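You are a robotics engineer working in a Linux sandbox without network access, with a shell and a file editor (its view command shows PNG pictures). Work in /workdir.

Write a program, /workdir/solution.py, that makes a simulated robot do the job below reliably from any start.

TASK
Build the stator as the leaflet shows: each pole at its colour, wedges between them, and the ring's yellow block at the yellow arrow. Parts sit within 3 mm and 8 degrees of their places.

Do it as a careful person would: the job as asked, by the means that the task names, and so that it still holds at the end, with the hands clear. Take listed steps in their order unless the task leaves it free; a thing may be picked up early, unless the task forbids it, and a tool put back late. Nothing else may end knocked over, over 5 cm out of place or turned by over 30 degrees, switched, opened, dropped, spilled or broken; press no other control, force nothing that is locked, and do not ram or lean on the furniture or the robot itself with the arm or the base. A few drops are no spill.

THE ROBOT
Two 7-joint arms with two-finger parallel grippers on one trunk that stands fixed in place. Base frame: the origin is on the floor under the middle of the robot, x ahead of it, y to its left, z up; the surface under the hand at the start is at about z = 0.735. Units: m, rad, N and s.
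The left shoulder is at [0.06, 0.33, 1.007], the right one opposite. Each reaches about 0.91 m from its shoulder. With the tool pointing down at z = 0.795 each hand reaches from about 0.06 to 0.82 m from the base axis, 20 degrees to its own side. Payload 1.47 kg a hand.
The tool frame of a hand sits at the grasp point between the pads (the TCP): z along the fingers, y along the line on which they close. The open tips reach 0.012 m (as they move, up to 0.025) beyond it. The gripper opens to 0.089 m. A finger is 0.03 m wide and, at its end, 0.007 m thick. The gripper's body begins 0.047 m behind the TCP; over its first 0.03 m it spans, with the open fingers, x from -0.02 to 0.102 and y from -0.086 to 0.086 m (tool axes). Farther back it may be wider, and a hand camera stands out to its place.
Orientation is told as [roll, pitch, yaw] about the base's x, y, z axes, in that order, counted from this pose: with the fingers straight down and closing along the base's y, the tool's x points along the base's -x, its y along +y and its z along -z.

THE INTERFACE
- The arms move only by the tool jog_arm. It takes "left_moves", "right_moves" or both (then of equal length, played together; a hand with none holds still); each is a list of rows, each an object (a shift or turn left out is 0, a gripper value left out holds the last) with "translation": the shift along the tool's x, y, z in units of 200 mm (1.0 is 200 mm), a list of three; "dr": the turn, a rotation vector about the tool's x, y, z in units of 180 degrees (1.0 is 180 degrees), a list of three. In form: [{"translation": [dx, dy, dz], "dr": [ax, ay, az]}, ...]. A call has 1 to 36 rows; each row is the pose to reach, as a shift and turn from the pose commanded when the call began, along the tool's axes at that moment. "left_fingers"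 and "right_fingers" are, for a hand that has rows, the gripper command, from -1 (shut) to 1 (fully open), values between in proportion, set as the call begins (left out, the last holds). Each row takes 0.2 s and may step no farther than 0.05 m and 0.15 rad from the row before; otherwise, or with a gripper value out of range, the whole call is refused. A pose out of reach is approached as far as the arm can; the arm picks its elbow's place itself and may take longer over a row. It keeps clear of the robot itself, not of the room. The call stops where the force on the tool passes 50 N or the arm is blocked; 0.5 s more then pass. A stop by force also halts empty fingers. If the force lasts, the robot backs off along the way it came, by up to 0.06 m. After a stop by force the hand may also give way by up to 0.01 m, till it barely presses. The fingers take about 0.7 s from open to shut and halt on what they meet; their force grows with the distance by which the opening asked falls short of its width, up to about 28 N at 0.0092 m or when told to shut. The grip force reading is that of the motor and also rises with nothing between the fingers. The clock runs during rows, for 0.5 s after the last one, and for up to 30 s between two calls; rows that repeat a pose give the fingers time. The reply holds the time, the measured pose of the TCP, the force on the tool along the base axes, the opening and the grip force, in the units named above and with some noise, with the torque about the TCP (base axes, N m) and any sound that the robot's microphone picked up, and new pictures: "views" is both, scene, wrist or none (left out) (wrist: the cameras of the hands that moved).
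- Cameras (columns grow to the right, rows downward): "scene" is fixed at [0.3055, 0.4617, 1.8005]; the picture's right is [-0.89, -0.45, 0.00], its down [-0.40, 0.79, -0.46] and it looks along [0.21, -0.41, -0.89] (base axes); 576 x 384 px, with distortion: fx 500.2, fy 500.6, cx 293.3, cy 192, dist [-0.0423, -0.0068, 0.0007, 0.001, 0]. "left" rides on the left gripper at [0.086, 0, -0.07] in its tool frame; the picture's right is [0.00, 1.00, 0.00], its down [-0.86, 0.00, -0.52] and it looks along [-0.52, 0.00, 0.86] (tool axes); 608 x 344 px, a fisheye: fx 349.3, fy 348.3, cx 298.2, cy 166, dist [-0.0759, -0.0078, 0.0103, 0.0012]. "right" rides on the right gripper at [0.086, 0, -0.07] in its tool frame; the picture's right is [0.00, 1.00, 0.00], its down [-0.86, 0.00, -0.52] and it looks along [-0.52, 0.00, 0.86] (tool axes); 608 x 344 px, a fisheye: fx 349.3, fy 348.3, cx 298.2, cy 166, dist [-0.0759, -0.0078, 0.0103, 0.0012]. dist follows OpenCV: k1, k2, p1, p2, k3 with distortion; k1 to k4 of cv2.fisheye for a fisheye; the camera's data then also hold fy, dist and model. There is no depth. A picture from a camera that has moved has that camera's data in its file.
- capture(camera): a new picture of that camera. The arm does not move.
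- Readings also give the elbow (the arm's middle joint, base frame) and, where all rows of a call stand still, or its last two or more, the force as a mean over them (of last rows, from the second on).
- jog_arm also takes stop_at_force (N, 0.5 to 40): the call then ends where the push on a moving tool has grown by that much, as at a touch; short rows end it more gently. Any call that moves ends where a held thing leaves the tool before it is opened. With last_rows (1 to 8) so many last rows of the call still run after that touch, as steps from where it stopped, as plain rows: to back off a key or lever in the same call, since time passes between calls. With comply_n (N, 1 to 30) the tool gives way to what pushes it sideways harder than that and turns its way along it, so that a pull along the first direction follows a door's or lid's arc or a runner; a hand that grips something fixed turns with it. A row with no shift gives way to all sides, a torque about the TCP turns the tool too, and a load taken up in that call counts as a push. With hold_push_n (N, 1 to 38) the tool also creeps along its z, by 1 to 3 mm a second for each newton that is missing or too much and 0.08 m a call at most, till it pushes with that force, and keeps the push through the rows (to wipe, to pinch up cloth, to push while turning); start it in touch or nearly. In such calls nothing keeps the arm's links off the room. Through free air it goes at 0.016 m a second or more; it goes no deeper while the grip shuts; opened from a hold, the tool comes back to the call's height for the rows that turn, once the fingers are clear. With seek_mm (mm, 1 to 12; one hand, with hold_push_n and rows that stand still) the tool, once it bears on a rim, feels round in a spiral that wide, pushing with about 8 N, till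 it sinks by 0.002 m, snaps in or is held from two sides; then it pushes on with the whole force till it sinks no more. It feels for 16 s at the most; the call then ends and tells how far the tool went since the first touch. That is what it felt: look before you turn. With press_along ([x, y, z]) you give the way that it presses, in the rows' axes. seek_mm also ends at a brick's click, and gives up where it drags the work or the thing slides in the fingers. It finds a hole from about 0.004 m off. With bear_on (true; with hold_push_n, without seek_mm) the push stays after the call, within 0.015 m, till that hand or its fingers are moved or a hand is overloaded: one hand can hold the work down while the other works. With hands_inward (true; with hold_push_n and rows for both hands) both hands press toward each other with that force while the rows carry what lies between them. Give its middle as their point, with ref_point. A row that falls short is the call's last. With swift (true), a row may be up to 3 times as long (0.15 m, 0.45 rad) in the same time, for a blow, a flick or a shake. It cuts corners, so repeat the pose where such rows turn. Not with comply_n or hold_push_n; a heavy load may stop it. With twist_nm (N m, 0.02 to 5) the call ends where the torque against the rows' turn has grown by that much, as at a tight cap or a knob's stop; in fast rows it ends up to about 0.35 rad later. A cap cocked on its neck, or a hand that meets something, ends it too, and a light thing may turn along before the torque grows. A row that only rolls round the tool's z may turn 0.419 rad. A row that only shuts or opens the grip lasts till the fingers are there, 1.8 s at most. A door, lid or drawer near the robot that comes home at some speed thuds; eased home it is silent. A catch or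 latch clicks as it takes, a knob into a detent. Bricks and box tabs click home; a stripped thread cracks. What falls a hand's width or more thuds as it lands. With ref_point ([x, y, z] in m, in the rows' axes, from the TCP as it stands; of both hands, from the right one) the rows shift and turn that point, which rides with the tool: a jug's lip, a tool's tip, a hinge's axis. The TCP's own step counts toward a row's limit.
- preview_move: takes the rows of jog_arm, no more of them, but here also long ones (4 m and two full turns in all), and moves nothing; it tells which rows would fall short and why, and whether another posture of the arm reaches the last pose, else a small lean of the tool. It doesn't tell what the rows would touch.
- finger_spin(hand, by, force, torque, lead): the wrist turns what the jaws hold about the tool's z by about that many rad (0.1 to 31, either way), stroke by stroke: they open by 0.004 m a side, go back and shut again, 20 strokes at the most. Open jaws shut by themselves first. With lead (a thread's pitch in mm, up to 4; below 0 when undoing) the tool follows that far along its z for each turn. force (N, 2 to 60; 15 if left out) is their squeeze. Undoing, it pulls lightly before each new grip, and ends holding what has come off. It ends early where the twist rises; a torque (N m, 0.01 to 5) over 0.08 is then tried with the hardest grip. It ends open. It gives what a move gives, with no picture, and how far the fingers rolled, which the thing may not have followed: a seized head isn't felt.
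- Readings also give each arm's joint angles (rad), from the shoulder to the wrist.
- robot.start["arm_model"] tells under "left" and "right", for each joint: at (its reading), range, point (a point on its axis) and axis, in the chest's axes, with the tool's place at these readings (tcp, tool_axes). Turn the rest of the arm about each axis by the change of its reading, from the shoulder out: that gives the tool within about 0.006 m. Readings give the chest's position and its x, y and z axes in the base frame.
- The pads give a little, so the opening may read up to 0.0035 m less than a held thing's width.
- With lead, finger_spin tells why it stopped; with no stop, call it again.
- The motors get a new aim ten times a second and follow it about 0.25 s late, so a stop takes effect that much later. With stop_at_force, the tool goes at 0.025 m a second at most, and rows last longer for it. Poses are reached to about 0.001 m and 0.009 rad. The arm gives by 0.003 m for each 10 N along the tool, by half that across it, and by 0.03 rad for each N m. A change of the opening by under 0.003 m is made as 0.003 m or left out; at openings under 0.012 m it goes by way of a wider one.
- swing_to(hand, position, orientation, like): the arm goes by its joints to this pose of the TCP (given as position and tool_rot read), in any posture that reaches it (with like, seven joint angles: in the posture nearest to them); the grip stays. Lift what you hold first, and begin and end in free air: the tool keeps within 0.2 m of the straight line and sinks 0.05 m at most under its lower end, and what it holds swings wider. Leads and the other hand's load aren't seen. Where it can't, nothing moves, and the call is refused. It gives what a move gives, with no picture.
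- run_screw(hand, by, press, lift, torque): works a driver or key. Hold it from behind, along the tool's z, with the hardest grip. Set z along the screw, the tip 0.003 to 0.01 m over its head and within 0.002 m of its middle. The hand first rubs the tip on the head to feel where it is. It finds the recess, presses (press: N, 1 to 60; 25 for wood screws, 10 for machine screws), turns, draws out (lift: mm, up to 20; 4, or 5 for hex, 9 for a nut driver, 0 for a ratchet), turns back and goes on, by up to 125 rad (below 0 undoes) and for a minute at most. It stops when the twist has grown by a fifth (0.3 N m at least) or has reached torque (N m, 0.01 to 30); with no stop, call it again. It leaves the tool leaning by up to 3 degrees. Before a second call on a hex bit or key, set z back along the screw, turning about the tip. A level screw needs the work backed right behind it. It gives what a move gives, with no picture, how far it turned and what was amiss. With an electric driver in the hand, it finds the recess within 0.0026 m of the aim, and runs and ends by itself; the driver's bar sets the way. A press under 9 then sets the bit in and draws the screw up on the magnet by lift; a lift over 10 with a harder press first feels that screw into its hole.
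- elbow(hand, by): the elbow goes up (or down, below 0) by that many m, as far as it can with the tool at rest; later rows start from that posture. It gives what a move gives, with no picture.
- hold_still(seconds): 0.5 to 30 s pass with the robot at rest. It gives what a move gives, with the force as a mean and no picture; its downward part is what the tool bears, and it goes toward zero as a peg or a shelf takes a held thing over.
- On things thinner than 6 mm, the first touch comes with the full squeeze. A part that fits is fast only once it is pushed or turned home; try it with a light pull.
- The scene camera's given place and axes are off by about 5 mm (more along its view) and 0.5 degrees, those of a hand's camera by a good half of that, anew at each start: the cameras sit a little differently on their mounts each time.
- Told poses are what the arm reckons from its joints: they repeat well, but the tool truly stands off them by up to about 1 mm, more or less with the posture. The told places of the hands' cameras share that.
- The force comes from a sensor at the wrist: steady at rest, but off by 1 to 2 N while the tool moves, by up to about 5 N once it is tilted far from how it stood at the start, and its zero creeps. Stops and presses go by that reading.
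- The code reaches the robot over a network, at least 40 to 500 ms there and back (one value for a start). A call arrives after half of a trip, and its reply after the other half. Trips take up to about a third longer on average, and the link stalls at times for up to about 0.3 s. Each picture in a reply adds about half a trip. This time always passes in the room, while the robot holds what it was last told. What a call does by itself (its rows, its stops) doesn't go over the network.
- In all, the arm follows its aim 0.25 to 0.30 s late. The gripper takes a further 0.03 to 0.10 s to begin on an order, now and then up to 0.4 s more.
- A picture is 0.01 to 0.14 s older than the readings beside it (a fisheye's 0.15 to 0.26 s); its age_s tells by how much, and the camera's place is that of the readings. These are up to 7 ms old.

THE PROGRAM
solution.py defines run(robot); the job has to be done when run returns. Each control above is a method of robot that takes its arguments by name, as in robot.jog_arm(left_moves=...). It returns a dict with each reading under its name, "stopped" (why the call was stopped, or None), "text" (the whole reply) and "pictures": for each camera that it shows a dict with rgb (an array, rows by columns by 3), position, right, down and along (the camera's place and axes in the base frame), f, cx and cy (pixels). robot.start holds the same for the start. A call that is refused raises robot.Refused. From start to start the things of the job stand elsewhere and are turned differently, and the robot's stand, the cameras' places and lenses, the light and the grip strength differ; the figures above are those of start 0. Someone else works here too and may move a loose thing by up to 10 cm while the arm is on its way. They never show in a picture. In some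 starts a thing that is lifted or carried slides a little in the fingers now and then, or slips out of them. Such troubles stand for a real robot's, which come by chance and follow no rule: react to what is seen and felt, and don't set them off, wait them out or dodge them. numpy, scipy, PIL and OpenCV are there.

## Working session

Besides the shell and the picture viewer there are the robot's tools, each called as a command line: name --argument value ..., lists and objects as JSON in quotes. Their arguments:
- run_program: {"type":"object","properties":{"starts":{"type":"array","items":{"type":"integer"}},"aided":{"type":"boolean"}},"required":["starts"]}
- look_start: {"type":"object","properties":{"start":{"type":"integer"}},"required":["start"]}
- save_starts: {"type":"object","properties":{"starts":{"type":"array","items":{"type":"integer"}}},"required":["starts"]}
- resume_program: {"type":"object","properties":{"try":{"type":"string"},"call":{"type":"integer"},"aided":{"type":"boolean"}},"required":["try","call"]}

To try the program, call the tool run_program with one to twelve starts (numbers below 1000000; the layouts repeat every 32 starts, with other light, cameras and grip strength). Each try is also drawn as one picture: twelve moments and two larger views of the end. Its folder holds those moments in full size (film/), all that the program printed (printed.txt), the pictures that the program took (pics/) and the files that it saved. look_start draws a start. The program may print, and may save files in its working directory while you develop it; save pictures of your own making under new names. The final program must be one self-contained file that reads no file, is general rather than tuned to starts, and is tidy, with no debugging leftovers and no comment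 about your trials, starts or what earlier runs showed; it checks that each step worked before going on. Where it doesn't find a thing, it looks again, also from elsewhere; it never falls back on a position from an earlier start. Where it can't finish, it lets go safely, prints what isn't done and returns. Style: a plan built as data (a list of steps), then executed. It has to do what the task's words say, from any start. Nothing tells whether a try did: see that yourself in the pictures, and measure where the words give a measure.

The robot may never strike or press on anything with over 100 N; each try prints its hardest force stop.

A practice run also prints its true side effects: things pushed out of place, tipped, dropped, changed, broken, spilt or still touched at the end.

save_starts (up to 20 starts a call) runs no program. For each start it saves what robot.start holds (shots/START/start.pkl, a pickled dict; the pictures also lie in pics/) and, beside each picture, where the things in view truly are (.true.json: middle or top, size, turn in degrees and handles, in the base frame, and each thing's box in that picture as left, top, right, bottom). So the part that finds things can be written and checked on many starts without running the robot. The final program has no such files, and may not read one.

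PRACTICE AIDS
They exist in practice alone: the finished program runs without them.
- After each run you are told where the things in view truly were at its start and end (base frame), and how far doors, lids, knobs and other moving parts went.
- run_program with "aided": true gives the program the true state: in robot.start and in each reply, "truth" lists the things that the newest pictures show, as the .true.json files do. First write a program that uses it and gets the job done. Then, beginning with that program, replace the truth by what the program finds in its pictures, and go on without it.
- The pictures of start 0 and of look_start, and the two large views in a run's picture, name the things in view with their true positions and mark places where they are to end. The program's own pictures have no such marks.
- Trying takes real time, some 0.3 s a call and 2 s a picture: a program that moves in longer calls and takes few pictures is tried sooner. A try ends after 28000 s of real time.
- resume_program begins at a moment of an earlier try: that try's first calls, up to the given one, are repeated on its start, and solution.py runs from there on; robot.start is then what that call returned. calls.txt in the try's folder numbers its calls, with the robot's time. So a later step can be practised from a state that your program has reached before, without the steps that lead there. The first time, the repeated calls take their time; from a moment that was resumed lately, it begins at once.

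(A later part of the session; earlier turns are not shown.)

run_program --starts '[4097,4099,4102,4105,4108,4112,4114,4116,4119,4122,4125,4126]' --aided false

```text
start 4097: the program ran to its end; ended at 390 s after 214 calls; force stops 0; side effects: none; picture: runs/037_start4097/film.png
truly, at the start (base frame, m): red wound pole middle [0.568, 0.165, 0.784], turned -90.0 degrees; green slot wedge middle [0.537, -0.15, 0.78], turned -90.0 degrees; white wound pole middle [0.642, 0.244, 0.784], turned 137.0 degrees; green slot wedge middle [0.537, -0.212, 0.78], turned -90.0 degrees; blue wound pole middle [0.565, 0.24, 0.784], turned 90.0 degrees; green slot wedge middle [0.537, -0.274, 0.78], turned -90.0 degrees; red wound pole middle [0.728, 0.166, 0.784], turned -136.0 degrees; green slot wedge middle [0.602, -0.15, 0.78], turned -90.0 degrees; white wound pole middle [0.747, 0.242, 0.784], turned 0.0 degrees; green slot wedge middle [0.602, -0.212, 0.78], turned -90.0 degrees; blue wound pole middle [0.647, 0.175, 0.784], turned -119.0 degrees; green slot wedge middle [0.602, -0.274, 0.78], turned -90.0 degrees; connection ring middle [0.722, -0.215, 0.767], turned -90.0 degrees; stator yoke middle [0.652, 0.0, 0.775], turned -90.0 degrees; stator kit board middle [0.652, 0.0, 0.757], turned -90.0 degrees
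truly, at the end (base frame, m): red wound pole middle [0.694, 0.025, 0.796], turned -60.0 degrees; green slot wedge middle [0.677, 0.043, 0.792], turned -30.0 degrees; white wound pole middle [0.652, -0.049, 0.796], turned 180.0 degrees; green slot wedge middle [0.627, 0.043, 0.792], turned 30.0 degrees; blue wound pole middle [0.61, 0.024, 0.796], turned 60.0 degrees; green slot wedge middle [0.627, -0.043, 0.792], turned 150.0 degrees; red wound pole middle [0.611, -0.024, 0.796], turned 120.0 degrees; green slot wedge middle [0.701, 0.001, 0.792], turned -90.0 degrees; white wound pole middle [0.652, 0.049, 0.796], turned 1.0 degrees; green slot wedge middle [0.677, -0.042, 0.792], turned -150.0 degrees; blue wound pole middle [0.694, -0.024, 0.796], turned -120.0 degrees; green slot wedge middle [0.602, 0.0, 0.792], turned 90.0 degrees; connection ring middle [0.653, 0.0, 0.835], turned -90.0 degrees
The stator is built.

start 4099: the program ran to its end; ended at 474 s after 229 calls; force stops 0; side effects: none; picture: runs/037_start4099/film.png
truly, at the start (base frame, m): red wound pole middle [0.518, 0.115, 0.784], turned -90.0 degrees; green slot wedge middle [0.487, -0.2, 0.78], turned -90.0 degrees; white wound pole middle [0.607, 0.192, 0.784], turned 0.0 degrees; green slot wedge middle [0.487, -0.262, 0.78], turned -90.0 degrees; blue wound pole middle [0.501, 0.178, 0.784], turned 14.0 degrees; green slot wedge middle [0.487, -0.324, 0.78], turned -90.0 degrees; red wound pole middle [0.687, 0.122, 0.784], turned -18.0 degrees; green slot wedge middle [0.552, -0.2, 0.78], turned -90.0 degrees; white wound pole middle [0.697, 0.192, 0.784], turned 0.0 degrees; green slot wedge middle [0.552, -0.262, 0.78], turned -90.0 degrees; blue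 wound pole middle [0.622, 0.129, 0.784], turned -107.0 degrees; green slot wedge middle [0.552, -0.324, 0.78], turned -90.0 degrees; connection ring middle [0.672, -0.265, 0.767], turned -90.0 degrees; stator yoke middle [0.602, -0.05, 0.775], turned -90.0 degrees; stator kit board middle [0.602, -0.05, 0.757], turned -90.0 degrees
truly, at the end (base frame, m): red wound pole middle [0.56, -0.074, 0.796], turned 120.0 degrees; green slot wedge middle [0.651, -0.05, 0.792], turned -90.0 degrees; white wound pole middle [0.602, -0.099, 0.796], turned -180.0 degrees; green slot wedge middle [0.577, -0.007, 0.792], turned 30.0 degrees; blue wound pole middle [0.56, -0.025, 0.796], turned 60.0 degrees; green slot wedge middle [0.552, -0.05, 0.792], turned 90.0 degrees; red wound pole middle [0.644, -0.026, 0.796], turned -60.0 degrees; green slot wedge middle [0.627, -0.007, 0.792], turned -31.0 degrees; white wound pole middle [0.602, -0.002, 0.796], turned 0.0 degrees; green slot wedge middle [0.577, -0.092, 0.792], turned 150.0 degrees; blue wound pole middle [0.644, -0.074, 0.796], turned -120.0 degrees; green slot wedge middle [0.627, -0.093, 0.792], turned -149.0 degrees; connection ring middle [0.603, -0.05, 0.835], turned -90.0 degrees
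seat white pole 2 of 2: the white pole slipped out of the fingers
The stator is built.

start 4102: the program ran to its end; ended at 430 s after 228 calls; force stops 0; side effects: none; picture: runs/037_start4102/film.png
truly, at the start (base frame, m): red wound pole middle [0.618, 0.065, 0.784], turned -90.0 degrees; green slot wedge middle [0.587, -0.25, 0.78], turned -90.0 degrees; white wound pole middle [0.707, 0.142, 0.784], turned 0.0 degrees; green slot wedge middle [0.587, -0.312, 0.78], turned -90.0 degrees; blue wound pole middle [0.626, 0.122, 0.784], turned -168.0 degrees; green slot wedge middle [0.587, -0.374, 0.78], turned -90.0 degrees; red wound pole middle [0.808, 0.052, 0.784], turned 137.0 degrees; green slot wedge middle [0.652, -0.25, 0.78], turned -90.0 degrees; white wound pole middle [0.797, 0.142, 0.784], turned 0.0 degrees; green slot wedge middle [0.652, -0.312, 0.78], turned -90.0 degrees; blue wound pole middle [0.723, 0.061, 0.784], turned -167.0 degrees; green slot wedge middle [0.652, -0.374, 0.78], turned -90.0 degrees; connection ring middle [0.772, -0.315, 0.767], turned -90.0 degrees
truly, at the end (base frame, m): red wound pole middle [0.744, -0.076, 0.796], turned -60.0 degrees; green slot wedge middle [0.676, -0.142, 0.792], turned 151.0 degrees; white wound pole middle [0.702, -0.148, 0.796], turned -179.0 degrees; green slot wedge middle [0.653, -0.1, 0.792], turned 90.0 degrees; blue wound pole middle [0.661, -0.076, 0.796], turned 60.0 degrees; green slot wedge middle [0.677, -0.056, 0.792], turned 31.0 degrees; red wound pole middle [0.66, -0.124, 0.796], turned 120.0 degrees; green slot wedge middle [0.752, -0.099, 0.792], turned -90.0 degrees; white wound pole middle [0.702, -0.051, 0.796], turned 0.0 degrees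; green slot wedge middle [0.727, -0.142, 0.792], turned -150.0 degrees; blue wound pole middle [0.744, -0.124, 0.796], turned -120.0 degrees; green slot wedge middle [0.727, -0.057, 0.792], turned -30.0 degrees; connection ring middle [0.703, -0.1, 0.835], turned -90.0 degrees
The stator is built.

start 4105: the program ran to its end; ended at 409 s after 210 calls; force stops 0; side effects: none; picture: runs/037_start4105/film.png
truly, at the start (base frame, m): red wound pole middle [0.578, 0.255, 0.784], turned 65.0 degrees; green slot wedge middle [0.537, -0.05, 0.78], turned -90.0 degrees; white wound pole middle [0.657, 0.342, 0.784], turned 0.0 degrees; green slot wedge middle [0.537, -0.112, 0.78], turned -90.0 degrees; blue wound pole middle [0.565, 0.34, 0.784], turned 90.0 degrees; green slot wedge middle [0.537, -0.174, 0.78], turned -90.0 degrees; red wound pole middle [0.748, 0.265, 0.784], turned -90.0 degrees; green slot wedge middle [0.602, -0.05, 0.78], turned -90.0 degrees; white wound pole middle [0.747, 0.342, 0.784], turned 0.0 degrees; green slot wedge middle [0.602, -0.112, 0.78], turned -90.0 degrees; blue wound pole middle [0.655, 0.265, 0.784], turned 90.0 degrees; green slot wedge middle [0.602, -0.174, 0.78], turned -90.0 degrees; connection ring middle [0.722, -0.115, 0.767], turned -90.0 degrees; stator yoke middle [0.652, 0.1, 0.775], turned -90.0 degrees; stator kit board middle [0.652, 0.1, 0.757], turned -90.0 degrees
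truly, at the end (base frame, m): red wound pole middle [0.61, 0.076, 0.796], turned 120.0 degrees; green slot wedge middle [0.628, 0.057, 0.792], turned 150.0 degrees; white wound pole middle [0.652, 0.052, 0.796], turned -180.0 degrees; green slot wedge middle [0.602, 0.1, 0.792], turned 90.0 degrees; blue wound pole middle [0.694, 0.076, 0.796], turned -120.0 degrees; green slot wedge middle [0.676, 0.143, 0.792], turned -30.0 degrees; red wound pole middle [0.694, 0.125, 0.796], turned -60.0 degrees; green slot wedge middle [0.702, 0.101, 0.792], turned -89.0 degrees; white wound pole middle [0.652, 0.149, 0.796], turned 0.0 degrees; green slot wedge middle [0.627, 0.143, 0.792], turned 29.0 degrees; blue wound pole middle [0.61, 0.124, 0.796], turned 60.0 degrees; green slot wedge middle [0.677, 0.058, 0.792], turned -150.0 degrees; connection ring middle [0.653, 0.1, 0.835], turned -90.0 degrees
The stator is built.

start 4108: the program ran to its end; ended at 449 s after 220 calls; force stops 0; side effects: none; picture: runs/037_start4108/film.png
truly, at the start (base frame, m): red wound pole middle [0.518, 0.165, 0.784], turned -90.0 degrees; green slot wedge middle [0.487, -0.15, 0.78], turned -90.0 degrees; white wound pole middle [0.607, 0.242, 0.784], turned 0.0 degrees; green slot wedge middle [0.487, -0.212, 0.78], turned -90.0 degrees; blue wound pole middle [0.515, 0.24, 0.784], turned 90.0 degrees; green slot wedge middle [0.487, -0.274, 0.78], turned -90.0 degrees; red wound pole middle [0.698, 0.165, 0.784], turned -90.0 degrees; green slot wedge middle [0.552, -0.15, 0.78], turned -90.0 degrees; white wound pole middle [0.703, 0.248, 0.784], turned 50.0 degrees; green slot wedge middle [0.552, -0.212, 0.78], turned -90.0 degrees; blue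 wound pole middle [0.605, 0.165, 0.784], turned 90.0 degrees; green slot wedge middle [0.552, -0.274, 0.78], turned -90.0 degrees; connection ring middle [0.672, -0.215, 0.767], turned -90.0 degrees; stator yoke middle [0.602, 0.0, 0.775], turned -90.0 degrees; stator kit board middle [0.602, 0.0, 0.757], turned -90.0 degrees
truly, at the end (base frame, m): red wound pole middle [0.644, 0.025, 0.796], turned -60.0 degrees; green slot wedge middle [0.552, 0.0, 0.792], turned 90.0 degrees; white wound pole middle [0.602, -0.048, 0.796], turned 180.0 degrees; green slot wedge middle [0.652, 0.001, 0.792], turned -90.0 degrees; blue wound pole middle [0.644, -0.024, 0.796], turned -120.0 degrees; green slot wedge middle [0.577, 0.043, 0.792], turned 30.0 degrees; red wound pole middle [0.56, -0.024, 0.796], turned 120.0 degrees; green slot wedge middle [0.627, 0.043, 0.792], turned -30.0 degrees; white wound pole middle [0.602, 0.049, 0.796], turned 0.0 degrees; green slot wedge middle [0.626, -0.043, 0.792], turned -150.0 degrees; blue wound pole middle [0.56, 0.024, 0.796], turned 60.0 degrees; green slot wedge middle [0.577, -0.043, 0.792], turned 150.0 degrees; connection ring middle [0.603, 0.001, 0.835], turned -90.0 degrees
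The stator is built.

start 4112: the program ran to its end; ended at 539 s after 229 calls; force stops 0; side effects: none; picture: runs/037_start4112/film.png
truly, at the start (base frame, m): red wound pole middle [0.618, 0.115, 0.784], turned -90.0 degrees; green slot wedge middle [0.587, -0.2, 0.78], turned -90.0 degrees; white wound pole middle [0.707, 0.192, 0.784], turned 0.0 degrees; green slot wedge middle [0.587, -0.262, 0.78], turned -90.0 degrees; blue wound pole middle [0.615, 0.19, 0.784], turned 90.0 degrees; green slot wedge middle [0.587, -0.324, 0.78], turned -90.0 degrees; red wound pole middle [0.798, 0.115, 0.784], turned -90.0 degrees; green slot wedge middle [0.652, -0.2, 0.78], turned -90.0 degrees; white wound pole middle [0.782, 0.199, 0.784], turned -179.0 degrees; green slot wedge middle [0.652, -0.262, 0.78], turned -90.0 degrees; blue wound pole middle [0.705, 0.115, 0.784], turned 90.0 degrees; green slot wedge middle [0.652, -0.324, 0.78], turned -90.0 degrees; connection ring middle [0.772, -0.265, 0.767], turned -90.0 degrees; stator yoke middle [0.702, -0.05, 0.775], turned -90.0 degrees; stator kit board middle [0.702, -0.05, 0.757], turned -90.0 degrees
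truly, at the end (base frame, m): red wound pole middle [0.66, -0.074, 0.796], turned 120.0 degrees; green slot wedge middle [0.727, -0.007, 0.792], turned -31.0 degrees; white wound pole middle [0.702, -0.001, 0.796], turned 0.0 degrees; green slot wedge middle [0.678, -0.093, 0.792], turned 150.0 degrees; blue wound pole middle [0.744, -0.074, 0.796], turned -120.0 degrees; green slot wedge middle [0.653, -0.05, 0.792], turned 90.0 degrees; red wound pole middle [0.744, -0.026, 0.796], turned -60.0 degrees; green slot wedge middle [0.752, -0.05, 0.792], turned -91.0 degrees; white wound pole middle [0.702, -0.098, 0.796], turned 180.0 degrees; green slot wedge middle [0.727, -0.093, 0.792], turned -150.0 degrees; blue wound pole middle [0.66, -0.026, 0.796], turned 60.0 degrees; green slot wedge middle [0.677, -0.006, 0.792], turned 30.0 degrees; connection ring middle [0.703, -0.05, 0.835], turned -90.0 degrees
The stator is built.

start 4114: the program ran to its end; ended at 541 s after 249 calls; force stops 0; side effects: none; picture: runs/037_start4114/film.png
truly, at the start (base frame, m): red wound pole middle [0.618, 0.115, 0.784], turned -90.0 degrees; green slot wedge middle [0.587, -0.2, 0.78], turned -90.0 degrees; white wound pole middle [0.707, 0.192, 0.784], turned 0.0 degrees; green slot wedge middle [0.587, -0.262, 0.78], turned -90.0 degrees; blue wound pole middle [0.615, 0.19, 0.784], turned 90.0 degrees; green slot wedge middle [0.587, -0.324, 0.78], turned -90.0 degrees; red wound pole middle [0.803, 0.098, 0.784], turned 152.0 degrees; green slot wedge middle [0.652, -0.2, 0.78], turned -90.0 degrees; white wound pole middle [0.813, 0.186, 0.784], turned 68.0 degrees; green slot wedge middle [0.652, -0.262, 0.78], turned -90.0 degrees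; blue wound pole middle [0.721, 0.102, 0.784], turned -170.0 degrees; green slot wedge middle [0.652, -0.324, 0.78], turned -90.0 degrees; connection ring middle [0.772, -0.265, 0.767], turned -90.0 degrees
truly, at the end (base frame, m): red wound pole middle [0.744, -0.025, 0.796], turned -60.0 degrees; green slot wedge middle [0.727, -0.007, 0.792], turned -31.0 degrees; white wound pole middle [0.702, -0.098, 0.796], turned -180.0 degrees; green slot wedge middle [0.726, -0.093, 0.792], turned -150.0 degrees; blue wound pole middle [0.66, -0.026, 0.796], turned 60.0 degrees; green slot wedge middle [0.652, -0.05, 0.792], turned 90.0 degrees; red wound pole middle [0.661, -0.074, 0.796], turned 120.0 degrees; green slot wedge middle [0.752, -0.05, 0.792], turned -92.0 degrees; white wound pole middle [0.702, -0.002, 0.796], turned 0.0 degrees; green slot wedge middle [0.677, -0.093, 0.792], turned 150.0 degrees; blue wound pole middle [0.744, -0.074, 0.796], turned -120.0 degrees; green slot wedge middle [0.677, -0.007, 0.792], turned 30.0 degrees; connection ring middle [0.702, -0.05, 0.835], turned -90.0 degrees
seat white pole 2 of 2: the white pole slipped out of the fingers
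The stator is built.

start 4116: the program ran to its end; ended at 506 s after 260 calls; force stops 0; side effects: none; picture: runs/037_start4116/film.png
truly, at the start (base frame, m): red wound pole middle [0.584, 0.147, 0.784], turned 26.0 degrees; green slot wedge middle [0.537, -0.15, 0.78], turned -90.0 degrees; white wound pole middle [0.657, 0.241, 0.784], turned 0.0 degrees; green slot wedge middle [0.537, -0.212, 0.78], turned -90.0 degrees; blue wound pole middle [0.566, 0.24, 0.784], turned 90.0 degrees; green slot wedge middle [0.537, -0.274, 0.78], turned -90.0 degrees; red wound pole middle [0.731, 0.16, 0.784], turned -150.0 degrees; green slot wedge middle [0.602, -0.15, 0.78], turned -90.0 degrees; white wound pole middle [0.747, 0.241, 0.784], turned 0.0 degrees; green slot wedge middle [0.602, -0.212, 0.78], turned -90.0 degrees; blue wound pole middle [0.656, 0.165, 0.784], turned 90.0 degrees; green slot wedge middle [0.602, -0.274, 0.78], turned -90.0 degrees; connection ring middle [0.722, -0.215, 0.767], turned -90.0 degrees; stator yoke middle [0.652, 0.0, 0.775], turned -90.0 degrees; stator kit board middle [0.652, 0.0, 0.757], turned -90.0 degrees
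truly, at the end (base frame, m): red wound pole middle [0.61, -0.024, 0.796], turned 120.0 degrees; green slot wedge middle [0.677, 0.043, 0.792], turned -29.0 degrees; white wound pole middle [0.652, -0.049, 0.796], turned 180.0 degrees; green slot wedge middle [0.602, 0.0, 0.792], turned 90.0 degrees; blue wound pole middle [0.694, -0.024, 0.796], turned -120.0 degrees; green slot wedge middle [0.627, 0.043, 0.792], turned 31.0 degrees; red wound pole middle [0.694, 0.025, 0.796], turned -60.0 degrees; green slot wedge middle [0.676, -0.043, 0.792], turned -150.0 degrees; white wound pole middle [0.652, 0.049, 0.796], turned 0.0 degrees; green slot wedge middle [0.701, 0.0, 0.792], turned -90.0 degrees; blue wound pole middle [0.61, 0.024, 0.796], turned 60.0 degrees; green slot wedge middle [0.626, -0.043, 0.792], turned 151.0 degrees; connection ring middle [0.653, 0.0, 0.835], turned -90.0 degrees
seat wedge 2 of 6: the wedge slipped out of the fingers
seat wedge 5 of 6: the wedge slipped out of the fingers
The stator is built.

start 4119: the program ran to its end; ended at 489 s after 228 calls; force stops 0; side effects: none; picture: runs/037_start4119/film.png
truly, at the start (base frame, m): red wound pole middle [0.568, 0.065, 0.784], turned -90.0 degrees; green slot wedge middle [0.537, -0.25, 0.78], turned -90.0 degrees; white wound pole middle [0.674, 0.134, 0.784], turned -73.0 degrees; green slot wedge middle [0.537, -0.312, 0.78], turned -90.0 degrees; blue wound pole middle [0.565, 0.14, 0.784], turned 90.0 degrees; green slot wedge middle [0.537, -0.374, 0.78], turned -90.0 degrees; red wound pole middle [0.748, 0.065, 0.784], turned -90.0 degrees; green slot wedge middle [0.602, -0.25, 0.78], turned -90.0 degrees; white wound pole middle [0.747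, 0.142, 0.784], turned 0.0 degrees; green slot wedge middle [0.602, -0.312, 0.78], turned -90.0 degrees; blue wound pole middle [0.655, 0.065, 0.784], turned 90.0 degrees; green slot wedge middle [0.602, -0.374, 0.78], turned -90.0 degrees; connection ring middle [0.722, -0.315, 0.767], turned -90.0 degrees; stator yoke middle [0.652, -0.1, 0.775], turned -90.0 degrees; stator kit board middle [0.652, -0.1, 0.757], turned -90.0 degrees
truly, at the end (base frame, m): red wound pole middle [0.61, -0.124, 0.796], turned 120.0 degrees; green slot wedge middle [0.677, -0.057, 0.792], turned -30.0 degrees; white wound pole middle [0.652, -0.148, 0.796], turned -180.0 degrees; green slot wedge middle [0.627, -0.142, 0.792], turned 150.0 degrees; blue wound pole middle [0.694, -0.124, 0.796], turned -120.0 degrees; green slot wedge middle [0.677, -0.142, 0.792], turned -149.0 degrees; red wound pole middle [0.694, -0.075, 0.796], turned -60.0 degrees; green slot wedge middle [0.701, -0.099, 0.792], turned -90.0 degrees; white wound pole middle [0.652, -0.051, 0.796], turned 0.0 degrees; green slot wedge middle [0.627, -0.057, 0.792], turned 30.0 degrees; blue wound pole middle [0.61, -0.075, 0.796], turned 60.0 degrees; green slot wedge middle [0.603, -0.099, 0.792], turned 90.0 degrees; connection ring middle [0.653, -0.099, 0.835], turned -90.0 degrees
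The stator is built.

start 4122: the program ran to its end; ended at 475 s after 244 calls; force stops 0; side effects: none; picture: runs/037_start4122/film.png
truly, at the start (base frame, m): red wound pole middle [0.518, 0.165, 0.784], turned -90.0 degrees; green slot wedge middle [0.487, -0.15, 0.78], turned -90.0 degrees; white wound pole middle [0.607, 0.242, 0.784], turned 0.0 degrees; green slot wedge middle [0.487, -0.212, 0.78], turned -90.0 degrees; blue wound pole middle [0.515, 0.24, 0.784], turned 90.0 degrees; green slot wedge middle [0.487, -0.274, 0.78], turned -90.0 degrees; red wound pole middle [0.698, 0.165, 0.784], turned -90.0 degrees; green slot wedge middle [0.552, -0.15, 0.78], turned -90.0 degrees; white wound pole middle [0.697, 0.242, 0.784], turned 0.0 degrees; green slot wedge middle [0.552, -0.212, 0.78], turned -90.0 degrees; blue wound pole middle [0.605, 0.165, 0.784], turned 90.0 degrees; green slot wedge middle [0.552, -0.274, 0.78], turned -90.0 degrees; connection ring middle [0.672, -0.215, 0.767], turned -90.0 degrees; stator yoke middle [0.602, 0.0, 0.775], turned -90.0 degrees; stator kit board middle [0.602, 0.0, 0.757], turned -90.0 degrees
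truly, at the end (base frame, m): red wound pole middle [0.644, 0.025, 0.796], turned -60.0 degrees; green slot wedge middle [0.553, 0.0, 0.792], turned 90.0 degrees; white wound pole middle [0.602, -0.048, 0.796], turned -180.0 degrees; green slot wedge middle [0.652, 0.001, 0.792], turned -90.0 degrees; blue wound pole middle [0.644, -0.024, 0.796], turned -120.0 degrees; green slot wedge middle [0.577, 0.043, 0.792], turned 30.0 degrees; red wound pole middle [0.56, -0.024, 0.796], turned 120.0 degrees; green slot wedge middle [0.626, 0.044, 0.792], turned -30.0 degrees; white wound pole middle [0.602, 0.049, 0.796], turned 0.0 degrees; green slot wedge middle [0.577, -0.043, 0.792], turned 150.0 degrees; blue wound pole middle [0.56, 0.024, 0.796], turned 60.0 degrees; green slot wedge middle [0.627, -0.042, 0.792], turned -150.0 degrees; connection ring middle [0.603, 0.0, 0.835], turned -90.0 degrees
seat red pole 2 of 2: the red pole slipped out of the fingers
seat wedge 2 of 6: the wedge slipped out of the fingers
The stator is built.

start 4125: the program ran to its end; ended at 484 s after 218 calls; force stops 0; side effects: none; picture: runs/037_start4125/film.png
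truly, at the start (base frame, m): red wound pole middle [0.618, 0.115, 0.784], turned -90.0 degrees; green slot wedge middle [0.587, -0.2, 0.78], turned -90.0 degrees; white wound pole middle [0.707, 0.191, 0.784], turned 0.0 degrees; green slot wedge middle [0.587, -0.262, 0.78], turned -90.0 degrees; blue wound pole middle [0.616, 0.19, 0.784], turned 90.0 degrees; green slot wedge middle [0.587, -0.324, 0.78], turned -90.0 degrees; red wound pole middle [0.808, 0.104, 0.784], turned 176.0 degrees; green slot wedge middle [0.652, -0.2, 0.78], turned -90.0 degrees; white wound pole middle [0.804, 0.178, 0.784], turned -164.0 degrees; green slot wedge middle [0.652, -0.262, 0.78], turned -90.0 degrees; blue wound pole middle [0.722, 0.101, 0.784], turned -169.0 degrees; green slot wedge middle [0.652, -0.324, 0.78], turned -90.0 degrees; connection ring middle [0.772, -0.265, 0.767], turned -90.0 degrees; stator yoke middle [0.702, -0.05, 0.775], turned -90.0 degrees; stator kit board middle [0.702, -0.05, 0.757], turned -90.0 degrees
truly, at the end (base frame, m): red wound pole middle [0.744, -0.026, 0.796], turned -60.0 degrees; green slot wedge middle [0.727, -0.007, 0.792], turned -30.0 degrees; white wound pole middle [0.702, -0.001, 0.796], turned 0.0 degrees; green slot wedge middle [0.727, -0.093, 0.792], turned -150.0 degrees; blue wound pole middle [0.66, -0.026, 0.796], turned 60.0 degrees; green slot wedge middle [0.652, -0.051, 0.792], turned 90.0 degrees; red wound pole middle [0.66, -0.075, 0.796], turned 120.0 degrees; green slot wedge middle [0.752, -0.05, 0.792], turned -90.0 degrees; white wound pole middle [0.702, -0.099, 0.796], turned -180.0 degrees; green slot wedge middle [0.677, -0.093, 0.792], turned 150.0 degrees; blue wound pole middle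 [0.744, -0.074, 0.796], turned -120.0 degrees; green slot wedge middle [0.677, -0.008, 0.792], turned 30.0 degrees; connection ring middle [0.704, -0.05, 0.835], turned -90.0 degrees
The stator is built.

start 4126: the program ran to its end; ended at 494 s after 257 calls; force stops 0; side effects: none; picture: runs/037_start4126/film.png
truly, at the start (base frame, m): red wound pole middle [0.6, 0.101, 0.784], turned 24.0 degrees; green slot wedge middle [0.587, -0.2, 0.78], turned -90.0 degrees; white wound pole middle [0.707, 0.192, 0.784], turned 0.0 degrees; green slot wedge middle [0.587, -0.262, 0.78], turned -90.0 degrees; blue wound pole middle [0.615, 0.19, 0.784], turned 90.0 degrees; green slot wedge middle [0.587, -0.324, 0.78], turned -90.0 degrees; red wound pole middle [0.798, 0.115, 0.784], turned -90.0 degrees; green slot wedge middle [0.652, -0.2, 0.78], turned -90.0 degrees; white wound pole middle [0.797, 0.192, 0.784], turned 0.0 degrees; green slot wedge middle [0.652, -0.262, 0.78], turned -90.0 degrees; blue wound pole middle [0.705, 0.115, 0.784], turned 90.0 degrees; green slot wedge middle [0.652, -0.324, 0.78], turned -90.0 degrees; connection ring middle [0.772, -0.265, 0.767], turned -90.0 degrees
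truly, at the end (base frame, m): red wound pole middle [0.66, -0.074, 0.796], turned 120.0 degrees; green slot wedge middle [0.727, -0.006, 0.792], turned -29.0 degrees; white wound pole middle [0.702, -0.098, 0.796], turned 180.0 degrees; green slot wedge middle [0.727, -0.094, 0.792], turned -150.0 degrees; blue wound pole middle [0.744, -0.074, 0.796], turned -120.0 degrees; green slot wedge middle [0.652, -0.05, 0.792], turned 88.0 degrees; red wound pole middle [0.744, -0.025, 0.796], turned -60.0 degrees; green slot wedge middle [0.751, -0.05, 0.792], turned -90.0 degrees; white wound pole middle [0.702, -0.002, 0.796], turned -1.0 degrees; green slot wedge middle [0.677, -0.093, 0.792], turned 150.0 degrees; blue wound pole middle [0.66, -0.026, 0.796], turned 60.0 degrees; green slot wedge middle [0.677, -0.007, 0.792], turned 30.0 degrees; connection ring middle [0.702, -0.05, 0.835], turned -90.0 degrees
The stator is built.
```

View /workdir/runs/037_start4122/film.png

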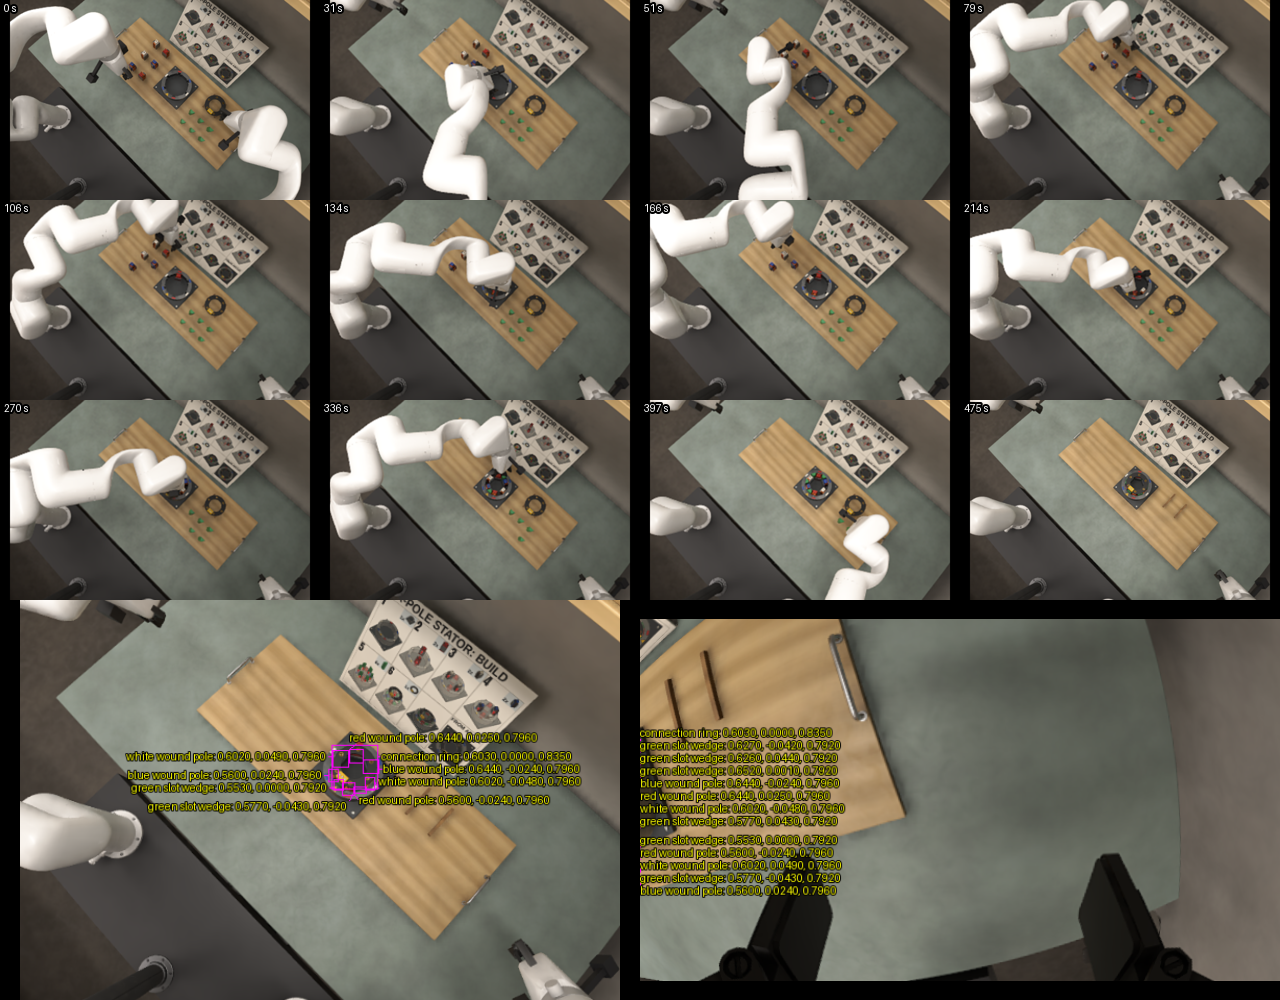

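```bash
cd /workdir; md5sum solution.py; cat runs/037_start41*/printed.txt | sort | uniq -c
```

```text
f36d36f6e021258e179b3b2df208cef8  solution.py
     10 The stator is built.
      1 seat red pole 2 of 2: the red pole slipped out of the fingers
      2 seat wedge 2 of 6: the wedge slipped out of the fingers
      1 seat wedge 5 of 6: the wedge slipped out of the fingers
      1 seat white pole 2 of 2: the white pole slipped out of the fingers
```

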